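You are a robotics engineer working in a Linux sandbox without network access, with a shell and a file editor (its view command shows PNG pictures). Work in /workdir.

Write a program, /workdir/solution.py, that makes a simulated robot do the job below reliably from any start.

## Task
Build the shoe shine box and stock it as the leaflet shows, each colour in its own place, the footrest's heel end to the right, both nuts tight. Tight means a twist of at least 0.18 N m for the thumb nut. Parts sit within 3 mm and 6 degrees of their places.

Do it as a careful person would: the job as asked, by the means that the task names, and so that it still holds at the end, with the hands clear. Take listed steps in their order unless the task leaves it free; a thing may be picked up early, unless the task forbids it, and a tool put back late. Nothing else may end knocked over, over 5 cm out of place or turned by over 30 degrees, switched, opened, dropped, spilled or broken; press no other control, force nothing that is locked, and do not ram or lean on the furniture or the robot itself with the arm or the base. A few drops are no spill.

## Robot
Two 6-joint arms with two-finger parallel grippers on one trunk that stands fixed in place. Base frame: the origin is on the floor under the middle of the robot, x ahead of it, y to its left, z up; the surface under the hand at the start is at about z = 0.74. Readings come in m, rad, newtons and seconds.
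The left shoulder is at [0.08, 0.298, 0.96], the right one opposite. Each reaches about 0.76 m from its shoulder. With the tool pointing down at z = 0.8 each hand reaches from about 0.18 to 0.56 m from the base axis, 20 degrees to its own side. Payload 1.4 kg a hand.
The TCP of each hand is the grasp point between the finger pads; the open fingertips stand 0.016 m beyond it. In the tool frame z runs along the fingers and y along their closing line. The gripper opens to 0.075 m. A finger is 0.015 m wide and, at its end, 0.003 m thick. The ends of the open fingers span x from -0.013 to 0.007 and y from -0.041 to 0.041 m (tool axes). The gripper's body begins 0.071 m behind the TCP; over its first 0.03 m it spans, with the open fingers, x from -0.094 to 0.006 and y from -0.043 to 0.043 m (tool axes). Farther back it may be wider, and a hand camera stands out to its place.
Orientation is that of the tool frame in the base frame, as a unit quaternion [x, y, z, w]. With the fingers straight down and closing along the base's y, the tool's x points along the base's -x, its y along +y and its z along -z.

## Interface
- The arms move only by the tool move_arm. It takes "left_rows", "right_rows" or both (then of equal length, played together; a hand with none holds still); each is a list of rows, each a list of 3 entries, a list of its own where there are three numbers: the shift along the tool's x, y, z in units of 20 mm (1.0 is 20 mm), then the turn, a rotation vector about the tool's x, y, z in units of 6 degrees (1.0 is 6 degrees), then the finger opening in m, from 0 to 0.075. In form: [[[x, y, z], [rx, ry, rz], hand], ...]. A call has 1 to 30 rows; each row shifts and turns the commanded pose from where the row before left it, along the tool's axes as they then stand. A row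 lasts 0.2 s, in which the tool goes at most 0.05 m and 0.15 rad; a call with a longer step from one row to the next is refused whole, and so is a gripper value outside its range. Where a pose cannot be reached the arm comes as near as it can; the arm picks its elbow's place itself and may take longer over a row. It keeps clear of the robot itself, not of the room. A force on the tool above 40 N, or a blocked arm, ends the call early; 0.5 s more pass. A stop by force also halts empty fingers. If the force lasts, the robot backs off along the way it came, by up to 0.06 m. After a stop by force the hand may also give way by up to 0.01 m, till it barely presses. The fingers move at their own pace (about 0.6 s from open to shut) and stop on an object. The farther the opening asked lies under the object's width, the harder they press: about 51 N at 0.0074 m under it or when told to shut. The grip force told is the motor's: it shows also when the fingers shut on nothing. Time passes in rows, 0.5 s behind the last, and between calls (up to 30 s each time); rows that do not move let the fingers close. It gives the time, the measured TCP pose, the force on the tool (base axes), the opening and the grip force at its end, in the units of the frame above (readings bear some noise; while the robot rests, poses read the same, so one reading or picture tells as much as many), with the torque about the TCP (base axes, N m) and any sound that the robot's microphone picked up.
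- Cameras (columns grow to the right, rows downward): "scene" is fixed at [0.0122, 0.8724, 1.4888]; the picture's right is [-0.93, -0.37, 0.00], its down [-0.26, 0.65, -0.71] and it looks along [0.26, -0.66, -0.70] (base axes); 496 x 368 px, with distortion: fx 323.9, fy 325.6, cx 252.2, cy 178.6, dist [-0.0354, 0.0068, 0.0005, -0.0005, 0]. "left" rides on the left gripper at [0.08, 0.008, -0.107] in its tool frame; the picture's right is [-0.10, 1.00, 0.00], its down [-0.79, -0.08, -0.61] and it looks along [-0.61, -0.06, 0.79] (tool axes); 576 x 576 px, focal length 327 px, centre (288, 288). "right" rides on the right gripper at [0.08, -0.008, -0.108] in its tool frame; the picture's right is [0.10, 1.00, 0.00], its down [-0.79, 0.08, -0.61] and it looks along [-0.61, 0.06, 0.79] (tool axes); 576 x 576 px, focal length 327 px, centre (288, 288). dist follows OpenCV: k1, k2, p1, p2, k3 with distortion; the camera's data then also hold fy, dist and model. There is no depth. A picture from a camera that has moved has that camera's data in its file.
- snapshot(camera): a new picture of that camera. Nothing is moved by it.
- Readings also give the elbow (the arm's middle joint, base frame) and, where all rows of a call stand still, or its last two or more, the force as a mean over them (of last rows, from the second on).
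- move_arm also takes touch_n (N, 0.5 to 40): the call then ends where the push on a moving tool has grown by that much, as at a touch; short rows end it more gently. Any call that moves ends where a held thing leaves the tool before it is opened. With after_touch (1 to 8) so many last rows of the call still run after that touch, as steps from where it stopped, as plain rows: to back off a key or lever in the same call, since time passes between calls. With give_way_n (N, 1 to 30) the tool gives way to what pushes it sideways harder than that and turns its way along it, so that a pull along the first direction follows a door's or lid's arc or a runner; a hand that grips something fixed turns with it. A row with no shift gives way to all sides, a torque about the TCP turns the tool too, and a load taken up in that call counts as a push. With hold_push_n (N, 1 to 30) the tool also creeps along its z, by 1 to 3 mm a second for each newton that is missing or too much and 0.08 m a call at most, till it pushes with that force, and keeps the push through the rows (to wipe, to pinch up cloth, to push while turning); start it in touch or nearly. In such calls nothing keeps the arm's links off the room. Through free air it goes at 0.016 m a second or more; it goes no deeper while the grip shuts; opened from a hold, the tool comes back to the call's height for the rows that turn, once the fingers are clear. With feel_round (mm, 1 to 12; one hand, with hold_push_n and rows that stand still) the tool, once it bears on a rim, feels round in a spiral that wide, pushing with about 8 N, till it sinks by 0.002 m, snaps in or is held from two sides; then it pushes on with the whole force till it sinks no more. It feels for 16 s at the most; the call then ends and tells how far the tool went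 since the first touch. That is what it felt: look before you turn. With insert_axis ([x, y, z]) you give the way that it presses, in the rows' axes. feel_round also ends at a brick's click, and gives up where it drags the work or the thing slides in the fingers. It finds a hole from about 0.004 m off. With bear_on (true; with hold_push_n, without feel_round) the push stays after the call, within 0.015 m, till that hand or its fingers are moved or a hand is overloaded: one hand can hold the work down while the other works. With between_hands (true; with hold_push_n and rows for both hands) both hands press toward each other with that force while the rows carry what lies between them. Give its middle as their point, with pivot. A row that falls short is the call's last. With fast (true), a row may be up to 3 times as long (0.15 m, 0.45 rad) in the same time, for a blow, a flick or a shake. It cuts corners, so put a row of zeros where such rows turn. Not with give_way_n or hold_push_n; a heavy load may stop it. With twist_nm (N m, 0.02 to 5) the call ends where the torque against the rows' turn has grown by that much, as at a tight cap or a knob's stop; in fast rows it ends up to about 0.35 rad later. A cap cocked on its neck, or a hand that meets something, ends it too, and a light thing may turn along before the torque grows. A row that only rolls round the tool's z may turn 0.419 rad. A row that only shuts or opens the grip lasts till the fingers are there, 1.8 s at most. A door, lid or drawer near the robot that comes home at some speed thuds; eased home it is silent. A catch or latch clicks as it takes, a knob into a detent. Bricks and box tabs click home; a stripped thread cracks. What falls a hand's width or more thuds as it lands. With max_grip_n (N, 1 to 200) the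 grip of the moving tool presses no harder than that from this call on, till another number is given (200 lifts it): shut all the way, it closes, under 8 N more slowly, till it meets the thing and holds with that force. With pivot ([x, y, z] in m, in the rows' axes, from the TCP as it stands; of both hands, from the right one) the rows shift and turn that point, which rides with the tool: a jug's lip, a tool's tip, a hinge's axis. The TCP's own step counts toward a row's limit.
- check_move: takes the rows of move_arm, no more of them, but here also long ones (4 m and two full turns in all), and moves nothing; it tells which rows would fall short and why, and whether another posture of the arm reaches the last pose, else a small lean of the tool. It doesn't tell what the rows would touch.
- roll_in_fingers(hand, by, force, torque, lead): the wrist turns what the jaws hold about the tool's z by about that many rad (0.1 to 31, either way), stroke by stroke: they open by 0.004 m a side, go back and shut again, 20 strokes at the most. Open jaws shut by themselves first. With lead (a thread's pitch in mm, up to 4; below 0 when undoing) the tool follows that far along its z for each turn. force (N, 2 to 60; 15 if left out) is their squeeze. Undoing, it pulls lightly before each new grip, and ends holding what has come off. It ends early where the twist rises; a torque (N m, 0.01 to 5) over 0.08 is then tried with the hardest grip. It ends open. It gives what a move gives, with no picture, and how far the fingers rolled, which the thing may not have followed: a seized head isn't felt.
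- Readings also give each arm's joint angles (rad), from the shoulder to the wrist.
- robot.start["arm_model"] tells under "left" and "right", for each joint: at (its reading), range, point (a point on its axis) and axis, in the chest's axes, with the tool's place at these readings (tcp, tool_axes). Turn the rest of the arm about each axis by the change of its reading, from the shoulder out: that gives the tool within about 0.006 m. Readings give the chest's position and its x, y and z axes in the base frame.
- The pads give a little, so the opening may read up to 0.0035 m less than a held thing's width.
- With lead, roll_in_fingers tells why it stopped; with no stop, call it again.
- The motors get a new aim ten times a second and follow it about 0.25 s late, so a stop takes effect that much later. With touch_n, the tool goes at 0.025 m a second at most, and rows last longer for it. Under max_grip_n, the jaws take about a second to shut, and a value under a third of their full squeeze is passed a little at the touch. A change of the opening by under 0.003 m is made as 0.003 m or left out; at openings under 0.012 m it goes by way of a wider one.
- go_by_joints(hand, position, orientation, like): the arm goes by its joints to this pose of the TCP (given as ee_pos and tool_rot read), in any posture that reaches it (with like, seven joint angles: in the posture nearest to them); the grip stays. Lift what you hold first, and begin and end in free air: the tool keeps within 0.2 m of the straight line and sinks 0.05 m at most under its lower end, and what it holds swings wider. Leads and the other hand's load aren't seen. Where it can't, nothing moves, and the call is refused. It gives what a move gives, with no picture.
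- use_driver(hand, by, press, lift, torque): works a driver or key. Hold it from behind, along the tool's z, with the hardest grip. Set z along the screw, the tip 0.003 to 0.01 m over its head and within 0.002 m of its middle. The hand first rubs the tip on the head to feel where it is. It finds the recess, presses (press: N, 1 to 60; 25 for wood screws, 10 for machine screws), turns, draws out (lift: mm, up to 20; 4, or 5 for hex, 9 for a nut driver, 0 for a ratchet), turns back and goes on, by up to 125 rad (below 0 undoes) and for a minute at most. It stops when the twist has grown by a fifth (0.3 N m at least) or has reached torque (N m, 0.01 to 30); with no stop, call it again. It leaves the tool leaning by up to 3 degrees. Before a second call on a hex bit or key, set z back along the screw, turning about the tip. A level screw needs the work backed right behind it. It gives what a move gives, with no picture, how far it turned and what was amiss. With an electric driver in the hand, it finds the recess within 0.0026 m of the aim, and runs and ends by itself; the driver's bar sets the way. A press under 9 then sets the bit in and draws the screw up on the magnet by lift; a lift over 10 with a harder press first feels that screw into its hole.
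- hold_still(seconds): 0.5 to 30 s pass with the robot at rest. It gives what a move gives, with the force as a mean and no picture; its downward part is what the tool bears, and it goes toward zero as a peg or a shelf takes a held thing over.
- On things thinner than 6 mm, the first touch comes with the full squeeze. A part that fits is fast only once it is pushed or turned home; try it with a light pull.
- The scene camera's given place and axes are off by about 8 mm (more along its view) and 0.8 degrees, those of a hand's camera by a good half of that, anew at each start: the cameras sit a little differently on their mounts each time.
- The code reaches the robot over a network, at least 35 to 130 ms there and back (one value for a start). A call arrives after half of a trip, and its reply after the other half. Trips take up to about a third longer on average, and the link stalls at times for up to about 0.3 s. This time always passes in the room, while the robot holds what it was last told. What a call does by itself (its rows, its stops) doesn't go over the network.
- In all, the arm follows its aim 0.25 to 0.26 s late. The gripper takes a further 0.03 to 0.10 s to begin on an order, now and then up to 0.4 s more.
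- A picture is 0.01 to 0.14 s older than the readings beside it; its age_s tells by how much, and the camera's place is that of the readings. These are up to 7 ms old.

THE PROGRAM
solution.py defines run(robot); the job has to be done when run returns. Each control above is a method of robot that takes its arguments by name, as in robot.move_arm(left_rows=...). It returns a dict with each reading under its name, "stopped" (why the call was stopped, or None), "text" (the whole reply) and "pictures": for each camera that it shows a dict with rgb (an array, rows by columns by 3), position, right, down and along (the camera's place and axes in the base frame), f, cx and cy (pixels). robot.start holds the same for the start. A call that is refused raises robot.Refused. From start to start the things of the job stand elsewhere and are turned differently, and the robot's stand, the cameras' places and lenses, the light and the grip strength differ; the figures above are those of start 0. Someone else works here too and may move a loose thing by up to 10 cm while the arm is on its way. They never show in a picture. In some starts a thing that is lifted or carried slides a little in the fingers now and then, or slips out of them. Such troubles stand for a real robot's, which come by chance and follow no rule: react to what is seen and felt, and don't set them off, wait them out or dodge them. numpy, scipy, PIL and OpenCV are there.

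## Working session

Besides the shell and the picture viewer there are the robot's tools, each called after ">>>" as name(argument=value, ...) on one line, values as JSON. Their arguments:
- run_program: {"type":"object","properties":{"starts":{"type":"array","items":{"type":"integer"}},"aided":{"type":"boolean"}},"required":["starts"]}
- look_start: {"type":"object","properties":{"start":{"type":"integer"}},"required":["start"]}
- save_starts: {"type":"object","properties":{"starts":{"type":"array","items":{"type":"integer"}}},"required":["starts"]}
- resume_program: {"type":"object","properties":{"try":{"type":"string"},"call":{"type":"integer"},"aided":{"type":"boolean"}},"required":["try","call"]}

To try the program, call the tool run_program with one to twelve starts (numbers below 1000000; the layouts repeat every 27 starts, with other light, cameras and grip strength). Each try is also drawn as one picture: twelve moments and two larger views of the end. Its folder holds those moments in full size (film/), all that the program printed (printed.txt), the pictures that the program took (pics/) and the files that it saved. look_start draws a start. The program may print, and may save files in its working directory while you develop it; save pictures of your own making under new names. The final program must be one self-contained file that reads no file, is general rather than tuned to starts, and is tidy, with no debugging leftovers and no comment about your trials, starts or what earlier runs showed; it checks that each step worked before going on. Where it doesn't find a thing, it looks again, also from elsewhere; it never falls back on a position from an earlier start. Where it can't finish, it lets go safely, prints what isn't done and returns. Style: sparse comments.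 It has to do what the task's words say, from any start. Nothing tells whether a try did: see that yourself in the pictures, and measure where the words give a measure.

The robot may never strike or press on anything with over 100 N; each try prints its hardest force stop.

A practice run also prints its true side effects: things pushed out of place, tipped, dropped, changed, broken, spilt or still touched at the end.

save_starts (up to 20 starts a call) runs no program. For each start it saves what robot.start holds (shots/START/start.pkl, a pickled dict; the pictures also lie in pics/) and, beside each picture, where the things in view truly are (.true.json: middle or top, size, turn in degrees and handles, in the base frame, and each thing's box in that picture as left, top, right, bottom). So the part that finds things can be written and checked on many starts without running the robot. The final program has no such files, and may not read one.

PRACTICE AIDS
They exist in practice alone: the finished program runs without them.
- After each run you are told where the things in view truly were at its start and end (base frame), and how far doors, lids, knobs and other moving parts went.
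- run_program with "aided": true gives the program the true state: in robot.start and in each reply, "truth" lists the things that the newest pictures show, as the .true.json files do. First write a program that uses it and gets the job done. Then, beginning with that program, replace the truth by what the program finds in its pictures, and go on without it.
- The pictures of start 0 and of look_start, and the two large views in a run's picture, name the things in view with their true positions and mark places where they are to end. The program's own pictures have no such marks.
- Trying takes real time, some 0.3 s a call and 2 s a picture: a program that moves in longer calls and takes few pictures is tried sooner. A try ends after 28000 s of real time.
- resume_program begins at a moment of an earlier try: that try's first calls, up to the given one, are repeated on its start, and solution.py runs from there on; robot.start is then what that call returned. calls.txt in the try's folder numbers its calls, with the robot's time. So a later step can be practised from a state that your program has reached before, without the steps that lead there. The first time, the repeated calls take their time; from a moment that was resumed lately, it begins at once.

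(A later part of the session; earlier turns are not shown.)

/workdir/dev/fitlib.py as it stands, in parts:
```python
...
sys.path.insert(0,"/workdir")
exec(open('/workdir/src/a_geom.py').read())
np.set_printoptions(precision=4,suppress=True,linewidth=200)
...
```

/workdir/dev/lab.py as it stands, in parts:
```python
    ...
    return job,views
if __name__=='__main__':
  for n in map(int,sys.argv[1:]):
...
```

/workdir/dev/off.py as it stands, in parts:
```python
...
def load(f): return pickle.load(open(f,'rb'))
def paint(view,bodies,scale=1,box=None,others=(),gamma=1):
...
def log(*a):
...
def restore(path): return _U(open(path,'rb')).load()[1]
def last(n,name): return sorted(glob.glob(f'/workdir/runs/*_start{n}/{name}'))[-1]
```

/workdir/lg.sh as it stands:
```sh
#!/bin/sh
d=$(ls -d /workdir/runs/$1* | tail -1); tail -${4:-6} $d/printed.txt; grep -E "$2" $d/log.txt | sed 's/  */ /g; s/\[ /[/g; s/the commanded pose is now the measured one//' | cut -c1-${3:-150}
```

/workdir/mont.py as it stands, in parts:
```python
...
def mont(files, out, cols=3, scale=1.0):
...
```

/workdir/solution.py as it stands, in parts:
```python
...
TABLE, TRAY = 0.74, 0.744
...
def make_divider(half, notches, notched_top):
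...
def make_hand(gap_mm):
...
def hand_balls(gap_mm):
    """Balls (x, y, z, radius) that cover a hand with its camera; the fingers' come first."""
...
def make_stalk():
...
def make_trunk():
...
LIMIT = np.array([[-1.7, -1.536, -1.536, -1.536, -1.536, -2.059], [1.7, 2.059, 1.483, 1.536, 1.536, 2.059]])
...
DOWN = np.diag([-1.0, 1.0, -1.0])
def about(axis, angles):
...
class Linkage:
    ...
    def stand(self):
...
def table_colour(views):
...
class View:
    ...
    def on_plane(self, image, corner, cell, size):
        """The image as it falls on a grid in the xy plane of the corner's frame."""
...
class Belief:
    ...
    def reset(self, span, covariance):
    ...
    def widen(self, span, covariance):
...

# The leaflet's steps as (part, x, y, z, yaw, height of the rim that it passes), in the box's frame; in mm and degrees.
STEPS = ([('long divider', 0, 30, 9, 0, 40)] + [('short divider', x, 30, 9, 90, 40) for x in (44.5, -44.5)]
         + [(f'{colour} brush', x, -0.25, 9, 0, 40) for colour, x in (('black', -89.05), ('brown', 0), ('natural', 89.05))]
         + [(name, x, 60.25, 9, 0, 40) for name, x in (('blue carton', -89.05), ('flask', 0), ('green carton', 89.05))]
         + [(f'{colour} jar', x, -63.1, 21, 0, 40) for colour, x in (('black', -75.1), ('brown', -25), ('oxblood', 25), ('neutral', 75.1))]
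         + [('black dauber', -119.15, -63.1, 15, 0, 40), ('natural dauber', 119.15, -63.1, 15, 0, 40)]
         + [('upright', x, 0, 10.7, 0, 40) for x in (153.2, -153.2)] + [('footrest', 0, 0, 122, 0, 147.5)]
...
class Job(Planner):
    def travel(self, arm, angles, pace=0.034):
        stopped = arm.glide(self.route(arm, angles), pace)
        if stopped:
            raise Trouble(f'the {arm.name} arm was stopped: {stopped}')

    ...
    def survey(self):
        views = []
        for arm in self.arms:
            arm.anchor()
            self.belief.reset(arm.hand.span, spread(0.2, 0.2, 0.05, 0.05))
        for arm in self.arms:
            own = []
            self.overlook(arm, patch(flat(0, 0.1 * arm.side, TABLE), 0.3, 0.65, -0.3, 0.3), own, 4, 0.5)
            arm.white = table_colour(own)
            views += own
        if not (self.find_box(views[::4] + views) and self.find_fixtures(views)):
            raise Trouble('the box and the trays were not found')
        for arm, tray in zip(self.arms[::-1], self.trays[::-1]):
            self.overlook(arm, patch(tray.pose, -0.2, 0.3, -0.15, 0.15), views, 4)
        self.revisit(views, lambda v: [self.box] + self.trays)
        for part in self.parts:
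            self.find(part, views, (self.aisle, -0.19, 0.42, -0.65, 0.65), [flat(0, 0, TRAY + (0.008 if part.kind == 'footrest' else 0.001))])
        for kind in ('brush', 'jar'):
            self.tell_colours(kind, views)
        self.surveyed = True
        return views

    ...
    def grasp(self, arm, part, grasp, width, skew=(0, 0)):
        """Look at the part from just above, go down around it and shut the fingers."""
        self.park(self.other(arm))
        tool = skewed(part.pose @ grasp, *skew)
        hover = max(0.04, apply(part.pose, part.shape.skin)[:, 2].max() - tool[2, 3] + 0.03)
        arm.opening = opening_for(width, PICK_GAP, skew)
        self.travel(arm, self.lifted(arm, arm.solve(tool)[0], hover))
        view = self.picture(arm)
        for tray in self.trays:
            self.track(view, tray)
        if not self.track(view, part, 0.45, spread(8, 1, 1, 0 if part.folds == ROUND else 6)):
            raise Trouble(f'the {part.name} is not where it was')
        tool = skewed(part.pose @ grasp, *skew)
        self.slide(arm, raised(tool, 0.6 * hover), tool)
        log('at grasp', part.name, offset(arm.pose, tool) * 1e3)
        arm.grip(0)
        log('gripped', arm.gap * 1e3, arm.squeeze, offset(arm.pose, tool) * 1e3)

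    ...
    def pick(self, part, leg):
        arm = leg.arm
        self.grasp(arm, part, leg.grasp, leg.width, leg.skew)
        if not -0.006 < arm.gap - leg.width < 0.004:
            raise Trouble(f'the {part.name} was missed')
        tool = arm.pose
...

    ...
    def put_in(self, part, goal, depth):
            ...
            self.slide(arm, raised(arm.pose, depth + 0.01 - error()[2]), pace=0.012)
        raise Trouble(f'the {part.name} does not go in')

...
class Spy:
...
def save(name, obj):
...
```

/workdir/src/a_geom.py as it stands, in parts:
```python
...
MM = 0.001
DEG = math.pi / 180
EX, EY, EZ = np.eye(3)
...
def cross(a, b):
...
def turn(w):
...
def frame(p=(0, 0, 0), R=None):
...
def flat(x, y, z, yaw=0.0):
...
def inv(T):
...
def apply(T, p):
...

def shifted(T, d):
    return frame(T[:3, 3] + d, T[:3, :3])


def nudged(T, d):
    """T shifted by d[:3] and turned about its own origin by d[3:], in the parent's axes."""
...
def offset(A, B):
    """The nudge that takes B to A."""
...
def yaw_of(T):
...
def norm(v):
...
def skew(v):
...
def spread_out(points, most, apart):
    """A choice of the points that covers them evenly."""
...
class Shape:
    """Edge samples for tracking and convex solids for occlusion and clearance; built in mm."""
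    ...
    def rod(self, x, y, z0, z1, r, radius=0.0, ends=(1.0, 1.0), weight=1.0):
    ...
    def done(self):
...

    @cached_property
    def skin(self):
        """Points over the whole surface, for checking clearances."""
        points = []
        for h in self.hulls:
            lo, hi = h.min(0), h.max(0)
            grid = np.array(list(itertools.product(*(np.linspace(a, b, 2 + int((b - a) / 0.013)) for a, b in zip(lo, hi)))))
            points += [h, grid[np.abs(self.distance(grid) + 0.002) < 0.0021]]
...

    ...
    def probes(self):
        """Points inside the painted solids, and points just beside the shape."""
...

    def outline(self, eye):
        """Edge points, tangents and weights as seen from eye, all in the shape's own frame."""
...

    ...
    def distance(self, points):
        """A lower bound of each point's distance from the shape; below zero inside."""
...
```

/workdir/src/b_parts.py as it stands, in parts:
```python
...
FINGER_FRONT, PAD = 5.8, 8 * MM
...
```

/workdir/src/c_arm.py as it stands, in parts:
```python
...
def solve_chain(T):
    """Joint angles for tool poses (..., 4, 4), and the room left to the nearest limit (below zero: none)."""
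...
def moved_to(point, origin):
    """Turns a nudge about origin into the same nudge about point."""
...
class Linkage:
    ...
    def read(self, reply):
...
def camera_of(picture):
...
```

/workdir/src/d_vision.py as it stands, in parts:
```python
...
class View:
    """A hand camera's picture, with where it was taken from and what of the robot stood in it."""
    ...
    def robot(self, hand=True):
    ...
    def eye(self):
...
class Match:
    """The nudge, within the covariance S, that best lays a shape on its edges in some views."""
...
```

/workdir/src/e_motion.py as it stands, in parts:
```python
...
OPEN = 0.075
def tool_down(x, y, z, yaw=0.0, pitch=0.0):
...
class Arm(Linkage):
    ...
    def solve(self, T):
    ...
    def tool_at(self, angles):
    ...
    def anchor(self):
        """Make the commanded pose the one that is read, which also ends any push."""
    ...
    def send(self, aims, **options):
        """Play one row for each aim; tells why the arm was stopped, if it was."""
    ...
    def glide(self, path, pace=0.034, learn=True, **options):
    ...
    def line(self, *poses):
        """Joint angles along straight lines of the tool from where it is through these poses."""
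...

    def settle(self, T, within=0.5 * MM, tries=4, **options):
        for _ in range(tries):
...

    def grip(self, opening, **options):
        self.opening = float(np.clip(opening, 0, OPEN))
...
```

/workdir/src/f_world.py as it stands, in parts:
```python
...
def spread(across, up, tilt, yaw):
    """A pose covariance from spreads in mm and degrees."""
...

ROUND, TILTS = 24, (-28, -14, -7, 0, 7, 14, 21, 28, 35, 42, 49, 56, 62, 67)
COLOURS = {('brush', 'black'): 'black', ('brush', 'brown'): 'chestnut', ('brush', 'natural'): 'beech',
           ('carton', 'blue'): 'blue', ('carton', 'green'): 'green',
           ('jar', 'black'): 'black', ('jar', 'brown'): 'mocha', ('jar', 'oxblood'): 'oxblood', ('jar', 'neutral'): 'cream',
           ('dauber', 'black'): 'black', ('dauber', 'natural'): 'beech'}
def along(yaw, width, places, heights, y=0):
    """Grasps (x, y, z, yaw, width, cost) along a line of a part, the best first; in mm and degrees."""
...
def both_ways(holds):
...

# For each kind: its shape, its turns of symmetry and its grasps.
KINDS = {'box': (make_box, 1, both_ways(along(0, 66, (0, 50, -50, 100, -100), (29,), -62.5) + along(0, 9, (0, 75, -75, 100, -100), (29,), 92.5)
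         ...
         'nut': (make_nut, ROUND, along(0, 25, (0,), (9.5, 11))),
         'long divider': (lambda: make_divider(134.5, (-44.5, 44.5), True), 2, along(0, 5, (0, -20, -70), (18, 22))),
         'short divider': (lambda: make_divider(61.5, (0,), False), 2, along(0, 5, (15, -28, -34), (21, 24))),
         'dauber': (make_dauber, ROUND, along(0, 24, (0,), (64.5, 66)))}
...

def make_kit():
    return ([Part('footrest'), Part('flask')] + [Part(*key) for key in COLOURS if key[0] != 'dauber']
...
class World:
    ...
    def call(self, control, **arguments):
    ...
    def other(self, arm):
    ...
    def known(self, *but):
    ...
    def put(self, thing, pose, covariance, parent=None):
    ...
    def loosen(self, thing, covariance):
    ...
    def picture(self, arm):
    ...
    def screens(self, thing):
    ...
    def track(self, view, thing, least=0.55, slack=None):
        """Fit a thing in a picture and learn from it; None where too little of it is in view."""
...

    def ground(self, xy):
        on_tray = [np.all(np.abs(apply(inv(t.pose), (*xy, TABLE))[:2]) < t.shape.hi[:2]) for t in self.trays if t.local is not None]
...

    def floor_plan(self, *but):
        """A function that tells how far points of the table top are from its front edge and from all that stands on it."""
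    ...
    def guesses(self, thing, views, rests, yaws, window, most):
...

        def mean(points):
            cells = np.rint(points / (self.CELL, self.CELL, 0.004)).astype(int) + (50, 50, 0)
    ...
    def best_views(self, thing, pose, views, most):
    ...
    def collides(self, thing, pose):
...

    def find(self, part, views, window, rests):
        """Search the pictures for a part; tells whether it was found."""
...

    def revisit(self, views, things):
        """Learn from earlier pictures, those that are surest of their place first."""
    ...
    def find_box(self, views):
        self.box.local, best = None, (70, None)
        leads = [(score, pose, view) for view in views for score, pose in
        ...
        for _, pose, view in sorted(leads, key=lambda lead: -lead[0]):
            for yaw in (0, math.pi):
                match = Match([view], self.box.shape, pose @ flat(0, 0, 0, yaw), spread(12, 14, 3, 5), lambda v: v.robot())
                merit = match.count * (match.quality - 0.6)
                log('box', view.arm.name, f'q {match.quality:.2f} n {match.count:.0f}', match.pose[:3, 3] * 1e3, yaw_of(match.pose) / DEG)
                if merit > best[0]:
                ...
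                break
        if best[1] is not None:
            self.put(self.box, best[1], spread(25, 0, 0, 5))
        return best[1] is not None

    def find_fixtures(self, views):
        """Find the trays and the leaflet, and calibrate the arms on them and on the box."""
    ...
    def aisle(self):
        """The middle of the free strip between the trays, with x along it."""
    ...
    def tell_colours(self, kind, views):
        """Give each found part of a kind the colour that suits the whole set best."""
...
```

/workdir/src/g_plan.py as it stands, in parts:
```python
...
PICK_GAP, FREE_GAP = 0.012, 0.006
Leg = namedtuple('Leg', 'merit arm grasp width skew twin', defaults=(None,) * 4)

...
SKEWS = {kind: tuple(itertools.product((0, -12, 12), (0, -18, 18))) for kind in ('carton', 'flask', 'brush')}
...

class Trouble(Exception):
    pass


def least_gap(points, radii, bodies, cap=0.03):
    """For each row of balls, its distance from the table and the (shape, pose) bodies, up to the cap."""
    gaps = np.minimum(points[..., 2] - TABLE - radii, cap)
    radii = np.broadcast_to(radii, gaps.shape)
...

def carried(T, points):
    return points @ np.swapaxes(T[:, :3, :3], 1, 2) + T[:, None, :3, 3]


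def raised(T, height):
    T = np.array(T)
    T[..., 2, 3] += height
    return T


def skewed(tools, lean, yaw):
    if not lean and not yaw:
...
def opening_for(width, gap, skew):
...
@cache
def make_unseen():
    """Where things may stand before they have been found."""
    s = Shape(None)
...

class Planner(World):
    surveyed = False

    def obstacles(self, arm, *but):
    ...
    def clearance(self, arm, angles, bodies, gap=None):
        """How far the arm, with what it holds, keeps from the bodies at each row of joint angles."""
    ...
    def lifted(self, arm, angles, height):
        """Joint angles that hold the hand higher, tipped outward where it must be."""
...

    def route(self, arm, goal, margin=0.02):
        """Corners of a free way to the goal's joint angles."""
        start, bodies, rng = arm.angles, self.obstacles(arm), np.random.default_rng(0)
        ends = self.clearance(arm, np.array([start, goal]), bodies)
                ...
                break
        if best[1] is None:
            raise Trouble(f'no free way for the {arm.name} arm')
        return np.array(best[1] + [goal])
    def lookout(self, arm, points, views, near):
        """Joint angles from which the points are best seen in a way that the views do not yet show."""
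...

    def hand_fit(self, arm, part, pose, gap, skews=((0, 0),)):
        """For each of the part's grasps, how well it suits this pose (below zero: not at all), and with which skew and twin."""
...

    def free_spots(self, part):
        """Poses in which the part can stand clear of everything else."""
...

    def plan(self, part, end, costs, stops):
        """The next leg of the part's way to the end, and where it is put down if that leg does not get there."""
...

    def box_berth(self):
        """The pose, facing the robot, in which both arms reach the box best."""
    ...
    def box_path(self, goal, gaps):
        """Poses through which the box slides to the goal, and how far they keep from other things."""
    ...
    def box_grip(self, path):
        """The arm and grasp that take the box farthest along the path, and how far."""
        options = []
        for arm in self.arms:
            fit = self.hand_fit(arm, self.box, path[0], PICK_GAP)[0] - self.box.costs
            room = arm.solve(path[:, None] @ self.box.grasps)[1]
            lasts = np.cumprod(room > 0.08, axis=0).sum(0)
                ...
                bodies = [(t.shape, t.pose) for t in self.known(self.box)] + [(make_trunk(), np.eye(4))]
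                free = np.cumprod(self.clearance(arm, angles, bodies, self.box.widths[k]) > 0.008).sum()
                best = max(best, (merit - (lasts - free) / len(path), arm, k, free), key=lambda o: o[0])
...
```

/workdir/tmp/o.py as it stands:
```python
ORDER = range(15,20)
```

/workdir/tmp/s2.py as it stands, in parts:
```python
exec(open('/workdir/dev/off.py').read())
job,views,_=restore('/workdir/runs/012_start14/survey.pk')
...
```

```bash
cd /workdir; python3 vp.py 017_start7 3 0.9 177 179 182 185 189 191; cp tmp/a.png tmp/b.png; python3 vp.py 017_start25 3 0.8 117 121 123 125 127 129;  ./lg.sh 017_start25 "^\[(11[4-9]|12[0-9]|13[0-4])\]" 140 0
```

```text
[114] track right box q 0.94 n 341 s 3 [0.7 -0.6 -0.1 -0.8 -0.6 -0.1]
[114] track right upright q 0.92 n 112 s 2 [0.7 0.2 0.4 1.9 -29.8 -1.7]
[114] RESULT upright [0.1 0.4 0.7 6.4 3.9 0.6]
[114] saved s16 334s cpu 39s
[114] PLAN upright 1.5 left [0. 5.4 101.9] 42.0 (0, 0) False
[117] track left parts tray q 0.69 n 23 s 13 [-0.4 -0.8 -0. -3.6 1.7 4.5]
[117] track left upright q 0.89 n 89 s 0 [1. -0.2 -0.3 -3.9 1.9 -8.1]
[118] at grasp upright [-1.6 -1.6 1.2 -0.6 -2.2 -2.8]
[119] gripped 15.2 53.3 [-1.8 -1.5 1.3 -0.4 -1.8 -2.6]
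[121] track left upright q 0.81 n 115 s 3 [2.5 -1.3 -1. -12.6 -19. 3.4]
[121] in hand [0.2 0.1 2.9 2.4 -20. -6.4]
[123] track left box q 0.90 n 233 s 15 [2.2 1.1 0.8 0.3 -2.3 2.8]
[123] track left parts tray q 0.78 n 29 s 1 [-0.2 0.2 -0.1 -0.2 0.6 0.5]
[123] track left upright q 0.19 n 114 s 3 [-0.1 0. -0.1 1.8 2.7 2.1]
[125] track left box q 0.87 n 199 s 11 [-1.3 -1.9 0.2 -2.2 0.7 -2.5]
[125] track left parts tray q 0.75 n 28 s 0 [-0.1 0. -0. 0.2 -0.1 0.5]
[125] track left upright q 0.18 n 115 s 7 [-0.4 0.3 0.1 1.3 3.3 0.5]
[125] low [-1. 6.3 51. 29.4 -1.1 1.9]
[127] track left box q 0.86 n 195 s 12 [-1.3 -1.8 0.3 -2.3 1. -3.4]
[127] track left parts tray q 0.74 n 28 s 1 [-0.1 -0.1 -0.1 0.1 0.3 0.1]
[127] track left upright q 0.19 n 114 s 4 [-0. 0.3 -0. 1.8 3.1 1.3]
[127] low [-0.7 8.8 51.3 37.5 -3.1 6.1]
[129] track left box q 0.86 n 195 s 3 [-0.8 -0.9 0.1 -1.2 0.8 -1.9]
[129] track left parts tray q 0.75 n 28 s 2 [-0.2 -0.1 -0.3 -0.3 0.8 0. ]
[129] track left upright q 0.20 n 114 s 7 [-0.1 0.3 0.1 0.3 7. -1.6]
[129] low [-0.6 8.9 51.2 42. -0.6 7.4]
[130] tried [3.6 22.3 51.6 86.1 -20.8 21.7] [-0.4 1. 6.8]
[132] said move_arm the left tool went since the first touch: [0.0004, 0.0004, -0.0011]
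[133] felt [8.2 42.7 55.5 232.6 -94.8 58.4] [1.4 0.2 0.7]
[134] track left box q 0.89 n 146 s 6 [1.4 1. 0.4 -0.2 -1.1 3.3]
[134] track left parts tray q 0.59 n 24 s 3 [-0.3 -0.1 -0.4 -0.7 1.1 0.1]
[134] track left upright q 0.24 n 117 s 8 [0.1 -0.1 -0.1 -4.4 10.1 -5.5]
[134] seen [9.9 41. 54.9 230.8 -95.1 54.3]
```

View /workdir/tmp/b.png

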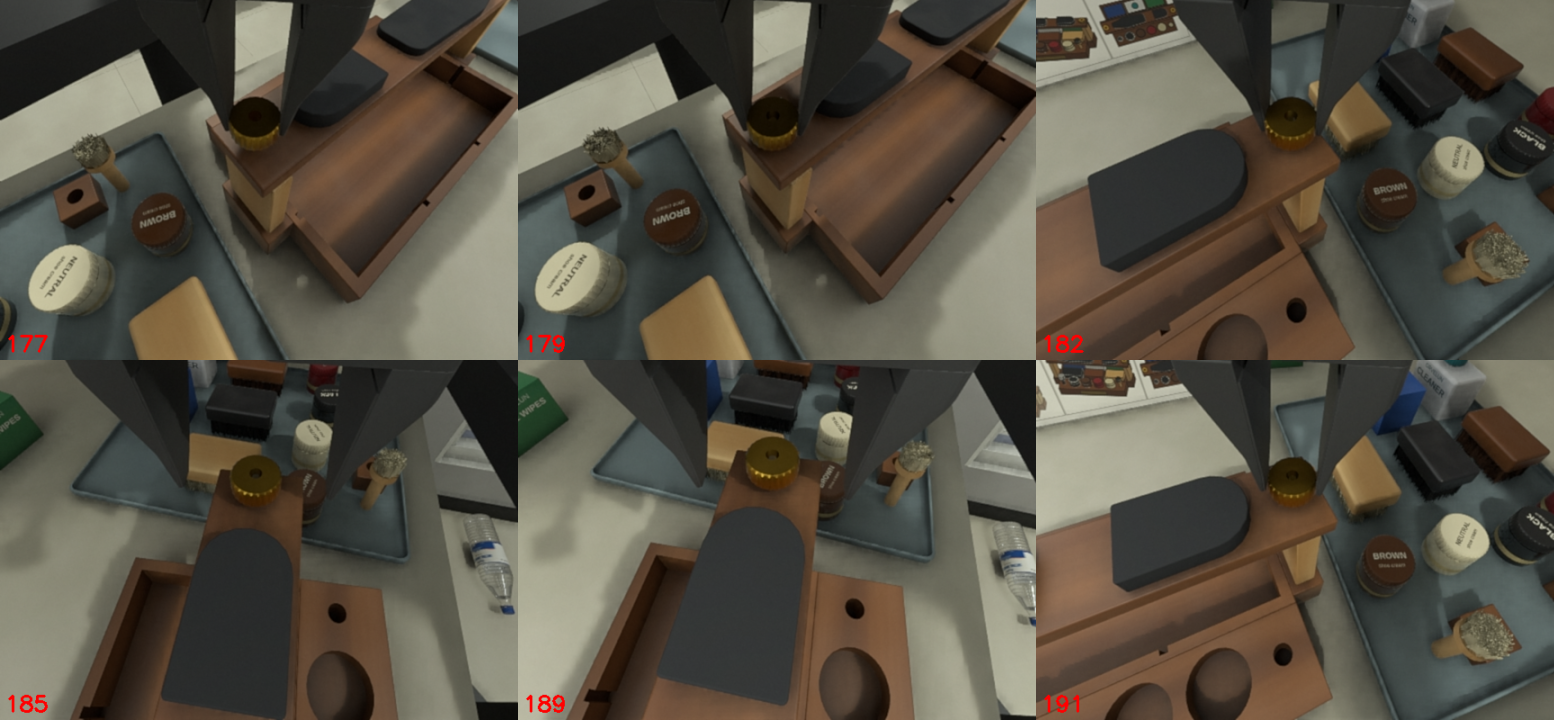

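View /workdir/tmp/a.png

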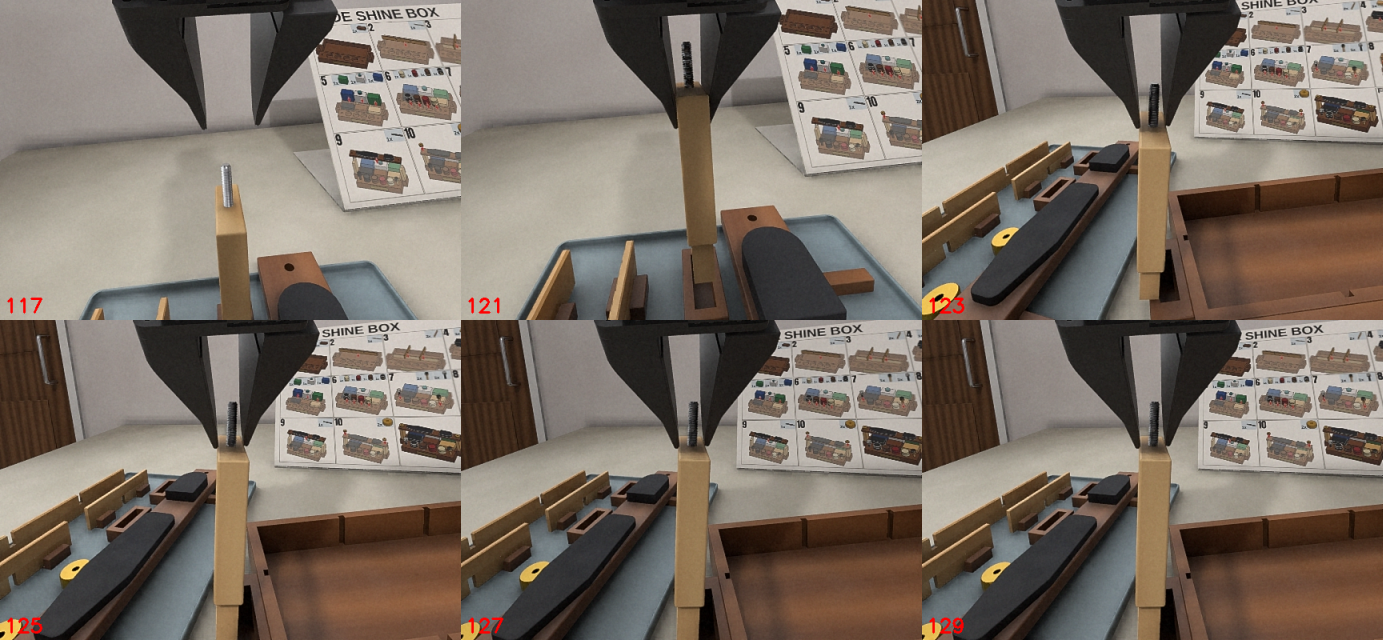

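```bash
cd /workdir; export OMP_NUM_THREADS=1 OPENBLAS_NUM_THREADS=1; cat >> dev/off.py <<'E'
import json
def pic(run,call):
    d=sorted(glob.glob('/workdir/runs/'+run+'*'))[-1];fs=sorted((f for f in glob.glob(d+'/pics/*.png') if 'scene' not in f),key=lambda f:int(f.split('/')[-1].split('_')[0]))
    calls=[int(l.split()[0]) for l in open(d+'/calls.txt') if 'snapshot' in l]
    f=fs[len(fs)-len(calls)+calls.index(call)]
    j=json.load(open(f[:-4]+'.json')); j['rgb']=cv2.imread(f)[:,:,::-1].copy(); j['name']=f.split('_')[-1][:-4]
    return j
E
python3 - <<'E'
exec(open('dev/off.py').read())
job=restore('runs/017_start25/s16.pk')
arm=job.left; part=[p for p in job.parts if p.kind=='upright' and p.seat is None][0]
k=np.argmin(np.linalg.norm(np.array([t@g for t in part.twins for g in part.grasps])[:,:3,3]*1e3-(0,5.4,101.9),axis=1)); g=np.array([t@g for t in part.twins for g in part.grasps])[k]
ims=[]
for c in (121,123,125):
    p=pic('017_start25',c); print({k:v for k,v in p.items() if k!='rgb'}) if c==121 else 0
    T=camera_of(p)@inv(arm.mount); arm.q=solve_chain(inv(arm.foot)@T)[0]; arm.gap=.0152
    v=View(arm,p,[])
    pose=arm.pose@inv(g)
    R=np.kron(np.eye(2),arm.pose[:3,:3]); M=moved_to(inv(g)[:3,3],PAD*EZ)
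    best=None
    for dz in (0,8,16,24):
      for sw in (-10,0,10):
        st=shifted(arm.pose@frame(PAD*EZ)@frame(R=turn(EY*sw*DEG))@frame(-PAD*EZ)@inv(g),-dz*MM*EZ)
        m=Match([v],part.shape,st,R@M@np.diag([4*MM,.5*MM,4*MM,1*DEG,4*DEG,1*DEG])**2@M.T@R.T,lambda v:v.robot())
        if best is None or m.quality>best.quality: best=m
    print(c,best.quality,best.count,offset(best.pose@g,arm.pose)*1e3)
    ims.append(paint(v,[(part.shape,best.pose)],others=v.robot()))
mont(ims,'tmp/a.png',3,.8)
E
```

```text
{'position': [0.5434, 0.189, 0.914], 'right': [0.3667, 0.9263, 0.0879], 'down': [0.1161, -0.1393, 0.9835], 'along': [0.9231, -0.3503, -0.1586], 'f': 327.0, 'cx': 288.0, 'cy': 288.0, 'age_s': 0.048, 'name': 'left'}
121 0.8251049804427504 114.75384615384615 [ 1.61 -0.27 -0.78 -1.83 10.82  4.69]
123 0.7698661901358866 123.75384615384618 [  -3.78    1.47  -23.76   92.59 -177.73  -40.97]
125 0.6148129009424032 121.75384615384617 [  -1.64    1.1   -20.95   89.16 -202.36  -38.32]
```

```bash
cd /workdir; ./lg.sh 017_start0 "find upright|tray q|leaflet" 140 0; ./lg.sh 017_start7 "find upright" 140 0; grep -h "track.*\(divider\|upright\|nut\|jar\|dauber\|brush\|flask\|footrest\)" runs/016_start*/log.txt runs/017_start7/log.txt | sed 's/.*track \(left\|right\) //; s/ n .*//' | awk '{k=$(NF-2); q=$NF; b=int(q*10); h[k","b]++; ks[k]=1} END{for(k in ks){printf "%-9s",k; for(b=1;b<10;b++) printf " %3d",h[k","b]; print ""}}'
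```

```text
[20] tray q 0.57 n 118 [277.2 518. 740. ] 15.9
[20] tray q 0.31 n 170 [342.8 546.4 738.1] 14.4
[20] tray q 0.39 n 209 [388.3 435.7 740.3] -20.6
[20] tray q 0.61 n 377 [409.8 -123. 740.4] 11.8
[20] tray q 0.45 n 395 [440.3 -114.2 738. ] 12.0
[20] tray q 0.44 n 321 [331.8 -137.6 738.9] 12.1
[20] track left parts tray q 0.98 n 30 s 9 [7.2 15.6 0.1 0.3 -0.2 5.3]
[20] track left stock tray q 0.74 n 110 s 1 [1.5 -2. -0.3 0.8 -0.5 8.8]
[20] track left parts tray q 0.97 n 22 s 1 [0.2 -0.3 -0.1 -0.1 0. 0.3]
[20] track left stock tray q 0.65 n 96 s 5 [-0.9 -0.6 -0.1 -0.3 0.3 -1.7]
[20] track left parts tray q 0.52 n 42 s 1 [-0.6 -0.1 -0. -0.2 -0. 1. ]
[20] track left stock tray q 0.80 n 61 s 5 [-0.4 0.7 -0.5 0.8 1. -1.7]
[20] track left parts tray q 0.88 n 24 s 5 [1. 0.2 0.2 0.4 -0.8 -1. ]
[20] track left stock tray q 0.69 n 96 s 2 [-0.2 -0.2 -0. 0.7 1. -0.4]
[20] track right parts tray q 0.44 n 61 s 28 [-2.2 -2. -1.2 -5.4 7.7 4.5]
[20] track right stock tray q 0.78 n 124 s 6 [0.6 -1.2 -0.4 1.6 1.9 0.5]
[20] track right parts tray q 0.37 n 60 s 2 [-0.6 -0.2 0.1 -0.4 2.5 0.5]
[20] track right stock tray q 0.63 n 142 s 8 [-1.3 -1.5 0.4 0. 0.6 -3.2]
[20] track right parts tray q 0.42 n 23 s 3 [-0.3 0.1 0.7 1.3 -0.5 0.6]
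[20] track right stock tray q 0.72 n 102 s 5 [0.4 1.1 -0.9 1.2 0.3 -0.4]
[20] track right stock tray q 0.58 n 115 s 1 [-0.3 -0. -0. 0. 1.5 0.1]
[20] leaflet q 0.57 n 752 [189.5 -47. 4.2] [-0.4 0.1 -6. ]
[38] track left parts tray q 0.98 n 30 s 0 [-0.1 0. -0.1 0. 0.1 -0.2]
[38] track left stock tray q 0.72 n 111 s 3 [0.5 0.1 -0. 0.4 -0.1 1.1]
[38] track left parts tray q 0.97 n 22 s 0 [0. -0.1 -0. -0.1 0. 0. ]
[38] track left stock tray q 0.65 n 94 s 2 [-0.5 -0.2 0. -0.3 0.2 -0.7]
[38] track left parts tray q 0.52 n 42 s 1 [-0.3 -0.1 -0.1 -0.3 0.2 0.5]
[38] track left stock tray q 0.80 n 61 s 1 [-0. 0.2 -0.3 0.4 0.4 0.1]
[38] track left parts tray q 0.89 n 24 s 3 [0.5 0.1 0.2 0.4 -0.6 -0.7]
[38] track left stock tray q 0.69 n 96 s 2 [-0.1 -0.1 0. 0.5 0.7 -0.1]
[38] track right parts tray q 0.25 n 62 s 16 [-0.9 -0.3 -0.8 -1.7 2.4 1. ]
[38] track right stock tray q 0.77 n 124 s 1 [0.2 0. -0.2 0.3 0.5 -0.2]
[38] track right parts tray q 0.37 n 60 s 1 [-0.3 -0. 0.1 -0.1 1.4 -0. ]
[38] track right stock tray q 0.63 n 142 s 5 [-0.6 -0.3 -0.3 0.8 0.8 -1.4]
[38] track right parts tray q 0.40 n 24 s 2 [-0.1 0.1 0.4 0.4 -0.4 0.1]
[38] track right stock tray q 0.72 n 102 s 2 [-0. 0.4 -0.2 0.5 0.3 -0.3]
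[38] track left parts tray q 0.49 n 97 s 1 [0.1 0.2 0.3 0.7 -0.2 -1. ]
[38] track right stock tray q 0.62 n 110 s 1 [-0.1 -0.1 0. -0.3 0.5 -0.7]
[38] track right stock tray q 0.58 n 115 s 1 [-0.1 0. -0. -0.1 0.7 0.2]
[38] track right stock tray q 0.64 n 65 s 7 [0.8 0.3 0.1 -0.6 -1.5 2.4]
[38] track right stock tray q 0.55 n 74 s 1 [-0.1 -0.2 0.1 -0.4 0.4 -0.2]
[38] track left parts tray q 0.68 n 111 s 8 [0.3 -0.8 -0.4 -1.1 -0. -2. ]
[38] track right stock tray q 0.58 n 73 s 0 [0. -0.1 0.1 -0.5 -0.2 0.2]
[38] track left parts tray q 0.49 n 125 s 1 [-0.1 0.1 -0. -0.3 -0.6 1. ]
[38] track left parts tray q 0.59 n 83 s 1 [0.1 -0.5 -0.3 -1.6 0.2 -0.7]
[38] find upright 0.31 q 0.70 n 590 tint 0.93 m 0.62 [300. 541. 745.8] 106.8
[38] find upright 0.26 q 0.33 n 663 tint 0.24 m 0.10 [143.3 542. 744.7] 105.8
[38] find upright 0.25 q 0.31 n 592 tint 0.34 m 0.12 [182.7 562.7 748.9] 104.0
[38] find upright 0.24 q 0.26 n 638 tint 0.29 m 0.09 [228.3 569. 745.4] 78.1
[38] find upright 0.24 q 0.37 n 489 tint 0.34 m 0.15 [304.1 656.8 742.7] 106.1
[38] find upright 0.26 q 0.33 n 663 tint 0.24 m 0.10 [143.3 542. 744.7] 105.8
[38] find upright 0.25 q 0.31 n 592 tint 0.34 m 0.12 [182.7 562.7 748.9] 104.0
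[38] find upright 0.24 q 0.27 n 590 tint 0.30 m 0.10 [209. 564.4 744.9] 95.0
[38] find upright 0.23 q 0.25 n 609 tint 0.29 m 0.09 [228. 566.9 745.1] 77.4
[38] find upright 0.23 q 0.32 n 420 tint 0.60 m 0.19 [404.1 585.5 747.1] 164.1
[38] find upright 0.23 q 0.27 n 623 tint 0.19 m 0.07 [230.3 616.7 745.4] 105.0
[61] track left parts tray q 0.97 n 24 s 4 [0.1 -0.9 -0.1 -1.6 -0.2 -0.6]
[67] track left stock tray q 0.75 n 32 s 5 [-1.3 -0.3 -0. -0.2 0.9 -1.9]
[69] track left stock tray q 0.86 n 24 s 1 [-0.2 -0.2 0.1 -0.4 0.4 0.1]
[79] track left parts tray q 0.37 n 24 s 1 [-0.5 -0.2 0.1 0.1 0.7 0.3]
[85] track left parts tray q 0.40 n 68 s 16 [0.7 -0.9 -0.6 -1.3 0.1 -2.3]
[87] track left parts tray q 0.41 n 61 s 15 [0.1 -0.9 -0.4 -1.2 1.4 -1.7]
[89] track left parts tray q 0.47 n 61 s 23 [0.3 -1.1 -0.8 -1.3 -0.2 0.7]
[91] track left parts tray q 0.42 n 61 s 25 [0.9 -1. -0.6 -0.6 -0.4 -1.2]
[93] track left parts tray q 0.55 n 56 s 25 [0.3 -1.1 -0.8 -1.4 -0.6 1.1]
[96] track left parts tray q 0.98 n 29 s 14 [-0.2 0.8 0.4 1.4 -0.1 -0.2]
[105] track left parts tray q 0.39 n 28 s 4 [0.5 1.2 0.8 3. -1. 0.6]
[111] track left stock tray q 0.83 n 39 s 6 [0.1 0.5 -0.3 0.6 0.3 1.7]
[113] track left stock tray q 0.89 n 36 s 5 [0.3 0.4 -0.1 0.3 -0.2 2. ]
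[115] track left stock tray q 0.91 n 36 s 3 [0.4 0.3 0. 0.2 -0.4 1.5]
[118] track left stock tray q 0.84 n 43 s 13 [-1. 0.1 -0. -0.8 1.9 -0.7]
[38] find upright 0.41 q 0.79 n 571 tint 0.97 m 0.75 [536. 347.1 745.3] 87.1
[38] find upright 0.41 q 0.77 n 517 tint 0.96 m 0.72 [620.6 342.8 744.9] 87.2
[38] find upright 0.42 q 0.81 n 497 tint 0.97 m 0.76 [620.7 342.6 745.1] 87.2
jar         0   0   0   0   0   9  33  11   0
divider     1   0   1   1   0   1  36  38   4
flask       0   0   0   0   0   0   1   7   0
nut         1   1   2   1   1   4  13  14   2
upright     0   0   5  31   3   1  22  27   0
footrest    7   8   1   0   4   0   8  13   1
dauber      0   0   0   0   0   4   5  20   2
brush       0   0   0   0   0   0   7  12   4
```

```bash
cd /workdir; python3 vp.py 017_start0 4 0.62 $(grep snapshot runs/017_start0/calls.txt | awk '$1<39{print $1}' | sed -n '1,4p;13,16p')
```

```text
(no output)
```

View /workdir/tmp/a.png

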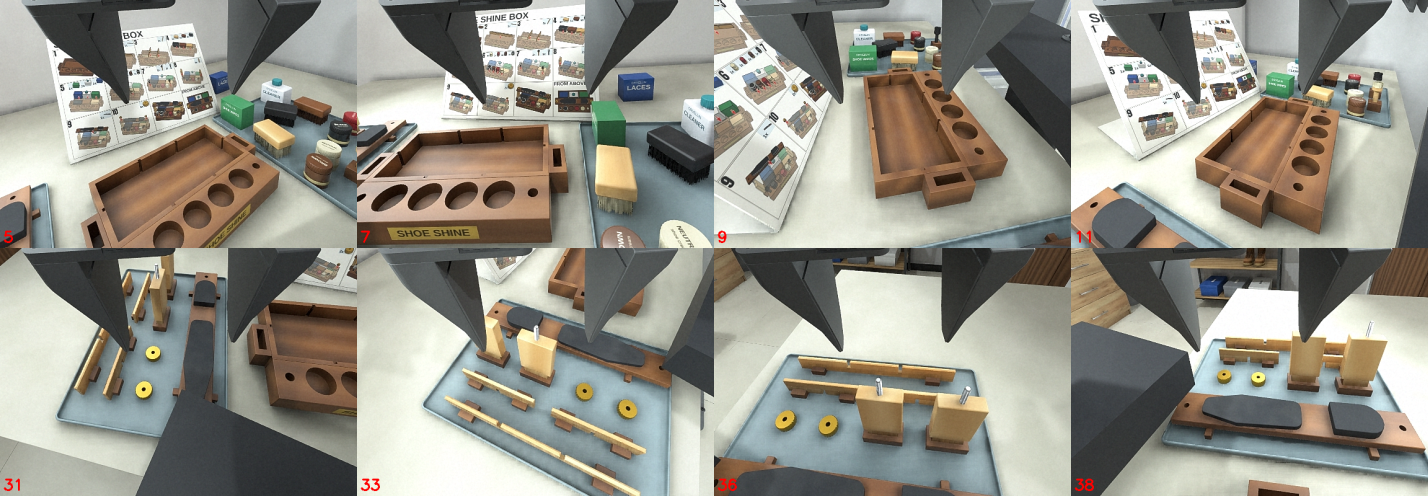

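```bash
cd /workdir; cp -r src tmp/src_v1; python3 - <<'E'
def sub(f,a,b):
    s=open(f).read(); assert s.count(a)==1,(f,a,s.count(a)); open(f,'w').write(s.replace(a,b))
def cut(f,a,b,new):
    s=open(f).read(); i=s.index(a); j=s.index(b,i) if b else len(s); open(f,'w').write(s[:i]+new+s[j:])
F='src/f_world.py'
cut(F,"# For each kind: its shape","def make_kit",'''# For each kind: its shape, its turns of symmetry, the squeeze that it bears and its grasps.
KINDS = {'box': (make_box, 1, 200, both_ways(along(0, 66, (0, 50, -50, 100, -100), (29,), -62.5)
                                             + along(0, 9, (0, 75, -75, 100, -100), (29,), 92.5)
                                             + along(90, 9, (58,), (29,), 135.5) + along(90, 9, (58,), (29,), -135.5))),
         'footrest': (make_footrest, 1, 200, both_ways(along(0, 50, (0, -30, 30, -60, 60), (3, 7)))),
         'flask': (make_flask, 2, 30, along(0, 48, (0, -12, -27), (42, 48, 54))),
         'brush': (make_brush, 2, 200, along(0, 48, (0, -12, -25), (40.5, 42.5))),
         'carton': (make_carton, 2, 10, along(0, 48, (0, -12, -27), (42, 48, 54))),
         'jar': (make_jar, ROUND, 200, along(0, 40, (0,), (32, 37, 41))),
         'upright': (make_upright, 2, 200, along(90, 16, (0,), (80, 92, 102)) + along(0, 50, (0,), (80, 92, 102))),
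         'nut': (make_nut, ROUND, 200, along(0, 25, (0,), (9.5, 11))),
         'long divider': (lambda: make_divider(134.5, (-44.5, 44.5), True), 2, 200, along(0, 5, (0, -20, -70), (15, 21))),
         'short divider': (lambda: make_divider(61.5, (0,), False), 2, 200, along(0, 5, (15, -28, -34), (16, 23))),
         'dauber': (make_dauber, ROUND, 200, along(0, 24, (0,), (62, 65)))}

# Where a part that has fallen over can be pinched from any side: x, z, the axis across, the width, and the fingertips' depth.
PINCHES = {'footrest': [(x, 6, 1, 50, 5) for x in (-100, -40, 40, 100)] + [(x, 6, 2, 12, 9) for x in (-142, 40, 142)],
           'flask': [(x, z, 1, 48, 7) for x in (-22, 22) for z in (15, 45)] + [(x, 31.7, 2, 63.5, -6) for x in (-27, 27)],
           'brush': [(x, 37, 1, 48, 7) for x in (-22, 0, 22)] + [(x, 24, 2, 48, -6) for x in (-22, 22)],
           'carton': [(x, z, 1, 48, 7) for x in (-22, 22) for z in (15, 45)] + [(x, 32, 2, 64, -6) for x in (-22, 22)],
           'jar': [(0, z, 1, 40, 7) for z in (9, 23, 37)],
           'upright': [(0, z, k, width, 6) for z in (42, 70, 98) for k, width in ((0, 16), (1, 50))],
           'nut': [(0, 6, 1, 25, 5)],
           'long divider': [(x, 15.2, k, width, depth) for x in (-90, -20, 20, 90) for k, width, depth in ((1, 5, 7), (2, 30.5, 1.2))],
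           'short divider': [(x, 15.2, k, width, depth) for x in (-45, -22, 22, 45) for k, width, depth in ((1, 5, 7), (2, 30.5, 1.2))],
           'dauber': [(0, 62, 1, 24, 7)] + [(0, z, 1, 12, 4) for z in (15, 35)]}
Grips = namedtuple('Grips', 'grasps widths costs')
TIP = 15.4 * MM


class Part(Thing):
    def __init__(self, kind, colour=None):
        make, self.folds, self.squeeze, holds = KINDS[kind]
        super().__init__(f'{colour} {kind}' if colour else kind, make(), COLOURS.get((kind, colour)))
        self.kind, self.seat, self.last = kind, None, None
        self.twins = np.array([flat(0, 0, 0, 2 * math.pi * k / self.folds) for k in range(self.folds)])
        rows = [(flat(0, 0, z * MM, yaw * DEG) @ tool_down(x * MM, y * MM, 0, 0, tilt) @ frame(-PAD * EZ), width * MM,
                 cost + 0.5 * (tilt / 40) ** 2 + 0.003 * abs(tilt))
                for x, y, z, yaw, width, cost in holds for tilt in TILTS]
        self.usual = Grips(*map(np.array, zip(*rows)))
        for x, z, k, width, depth in PINCHES.get(kind, ()):
            for side, angle in itertools.product((1, -1)[:1 + (self.folds != ROUND)], range(0, 360, 15)):
                across = np.eye(3)[k] * side
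                ahead = turn(across * angle * DEG) @ np.eye(3)[k - 1]
                rows.append((frame((x * MM, 0, z * MM), np.c_[cross(across, ahead), across, ahead]) @ frame((depth * MM - TIP) * EZ), width * MM, 0.8))
        self.spare = Grips(*map(np.array, zip(*rows)))

    @property
    def upright(self):
        return self.pose[2, 2] > 0.97

    @property
    def holder(self):
        return self.parent if isinstance(self.parent, Arm) else None

    def doubt(self, across, up, tilt, yaw):
        return spread(across, up, tilt, 0 if self.folds == ROUND and self.local is not None and self.upright else yaw)


''')
sub(F,'''    def ground(self, xy):''','''    def refit(self, view, thing, starts, S):
        """Move the thing to where it fits best near one of the starts, if that is clearly better than where it is."""
        stay = self.match(view, thing)[1]
        if stay.quality > 0.85:
            return False
        best = max((Match([view], thing.shape, T, S, self.screens(thing)) for T in starts), key=lambda m: m.quality * m.count / (m.count + 8))
        moved = best.quality > max(0.5, stay.quality + 0.12) and best.count > 0.4 * stay.count
        if moved:
            log('REFIT', thing.name, f'q {stay.quality:.2f} -> {best.quality:.2f}', offset(best.pose, thing.pose) * 1e3)
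            self.put(thing, best.pose, S * 0.2, thing.parent)
        return moved

    def ground(self, xy):''')
cut(F,"    def floor_plan(","        def mean(points):",'''    def relief(self, *but):
        """The height of what stands on the table, cell by cell."""
        top = np.full(MAP, TABLE, np.float32)
        for hull in sorted((apply(t.pose, h) for t in self.known(*but) if not isinstance(t.parent, Arm) for h in t.shape.hulls),
                           key=lambda h: h[:, 2].max()):
            cv2.fillConvexPoly(top, cv2.convexHull(np.stack(cell_of(hull)[::-1], 1)), float(hull[:, 2].max()))
        return top

    def floor_plan(self, *but):
        """A function that tells how far points of the table top are from its front edge and from all that stands on it."""
        free = (self.relief(*but) < TRAY + 0.003).astype(np.uint8)
        front = apply(self.aisle, [(x, y, 0) for x in (-0.19, -2) for y in (-2, 2)])
        cv2.fillConvexPoly(free, cv2.convexHull(np.rint((front[:, :2] + (0, 0.8)) / 0.004).astype(np.int32)), 0)
        gaps = cv2.distanceTransform(free, cv2.DIST_L2, 5) * 0.004
        return lambda points: gaps[cell_of(points)]

    def layers(self, thing, views, corner, size):
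        """A function that gives, for each level, how much the views agree on the thing's colours in each cell."""
        evidence = [v.evidence(thing, self.known(thing, *self.trays)) for v in views]

        @cache
        def layer(level):
            total = sum(v.on_plane(e, shifted(corner, level * 0.004 * EZ), self.CELL, size) for v, e in zip(views, evidence))
            return np.pad(np.exp((total[..., 0] - 0.06 * len(views)) / (total[..., 1] + 0.05 * len(views))) - 0.2, 50)
        return layer

    def tumbles(self, part, views, around, reach, most):
        """Like guesses, for a part that may lie any way up on whatever stands around a point."""
        rng, top, n = np.random.default_rng(len(views)), self.relief(part), int((2.5 * reach + part.shape.reach) / self.CELL)
        corner = flat(*(around[:2] - n * self.CELL), TABLE)
        layer = self.layers(part, views, corner, (2 * n, 2 * n))
        volume = np.array([layer(k) for k in range(55)])
        skin, inside, halo = (p - part.shape.middle for p in (part.shape.skin[:70], part.shape.probes[0], part.shape.halo))

        def mean(points):
            i, j, k = np.moveaxis(np.rint((points - corner[:3, 3]) / (self.CELL, self.CELL, 0.004)).astype(int) + (50, 50, 0), -1, 0)
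            return (volume[np.clip(k, 0, 54), np.clip(j, 0, 2 * n + 99), np.clip(i, 0, 2 * n + 99)] * (k >= 0)).mean(1)

        count = 20000
        faces = np.array([about(0, a * math.pi / 2) for a in (0, 0, 1, 2, 3)] + [about(1, a * math.pi / 2) for a in (1, 3)])
        rest, lean = faces[rng.integers(7, size=count)], rng.normal(size=(count, 3)) * rng.choice([0, 0, 0.15, 0.45], (count, 1))
        lean[:, 2] = rng.uniform(-math.pi, math.pi, count)
        xy = around[:2] + rng.normal(size=(count, 2)) * reach * rng.choice([0.4, 1], (count, 1))
        for step in (0.012, 0.008, 0.005, 0.003, 0):
            T = np.tile(np.eye(4), (len(xy), 1, 1))
            T[:, :2, 3], T[:, :3, :3] = xy, about(2, lean[:, 2]) @ about(1, lean[:, 1]) @ about(0, lean[:, 0]) @ rest
            points = carried(T, skin)
            T[:, 2, 3] = (top[cell_of(points)] - points[..., 2]).max(1)
            points = carried(T, inside)
            scores = mean(points) - 0.6 * mean(carried(T, halo)) - 0.04 * np.linalg.norm(xy - around[:2], axis=1) / reach
            scores -= 0.03 * np.minimum(np.abs(lean[:, :2]).sum(1) / 0.1, 1)
            marks = np.c_[points.mean(1), points.std(1), 0.015 * T[:, 2, 2]]
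            order, kept = np.argsort(-scores)[:3000], []
            while len(order) and len(kept) < (150 if step else most):
                kept.append(order[0])
                order = order[np.linalg.norm(marks[order] - marks[order[0]], axis=1) > 0.009]
            if step:
                k = np.repeat(kept, 40)
                noise = rng.normal(size=(len(k), 5)) * step * (np.arange(len(k)) % 40 > 0)[:, None]
                noise[:, 2:4] *= rng.random((len(k), 1)) < 0.5
                xy, lean, rest = xy[k] + noise[:, :2], lean[k] + noise[:, 2:] / part.shape.reach, rest[k]
        return [(float(scores[k]), T[k] @ frame(-part.shape.middle)) for k in kept]

    def guesses(self, thing, views, rests, yaws, window, most):
        """Poses at which the pictures have the thing's colours, the likeliest first."""
        origin, x0, x1, y0, y1 = window
        corner = flat(*apply(origin, (x0, y0, 0))[:2], 0, yaw_of(origin))
        size = int((x1 - x0) / self.CELL), int((y1 - y0) / self.CELL)
        layer = self.layers(thing, views, corner, size)

''')
cut(F,"    def find(self, part","    def revisit(",'''    def find(self, part, views, window, around=None, reach=0.0):
        """Search the pictures for a part that stands in the window or lies around a point; tells whether it was found."""
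        part.parent = part.local = None
        size, turns = norm(part.shape.hi[:2]), part.folds != ROUND
        steps = 2 * int(math.pi * size / part.folds / 0.008) + 2 if turns else 1
        rest = flat(0, 0, TRAY + (0.008 if part.kind == 'footrest' else 0.001))
        standing = self.guesses(part, views, [rest], np.arange(steps) * 2 * math.pi / part.folds / steps, window, 9)
        searches = [(standing, spread(4, 2.5, 1.2, turns * min(14, 0.4 / size)))]
        if reach:
            searches.append((self.tumbles(part, views, around, reach, 16), spread(4, 3, *[min(9, 0.3 / part.shape.reach)] * 2)))
        best = 0.3, None
        for leads, S in searches:
            bar = -1
            for score, pose in leads:
                if score < bar:
                    break
                near, M = self.best_views(part, pose, views, 4), moved_to(pose[:3, 3], apply(pose, part.shape.middle))
                match = Match(near, part.shape, pose, M @ S @ M.T, self.screens(part))
                if match.count < 15 or self.collides(part, match.pose):
                    continue
                tint = self.tint(part, match.pose, near)
                merit = match.quality * tint ** 0.75 * (0.8 + 0.4 * score) * match.count / (match.count + 10)
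                log('find', part.name, f'{score:.2f} q {match.quality:.2f} n {match.count:.0f} tint {tint:.2f} m {merit:.2f}', match.pose[:3, 3] * 1e3, match.pose[:3, 2], yaw_of(match.pose) / DEG)
                if merit > best[0] + 0.02 * (leads is not standing):
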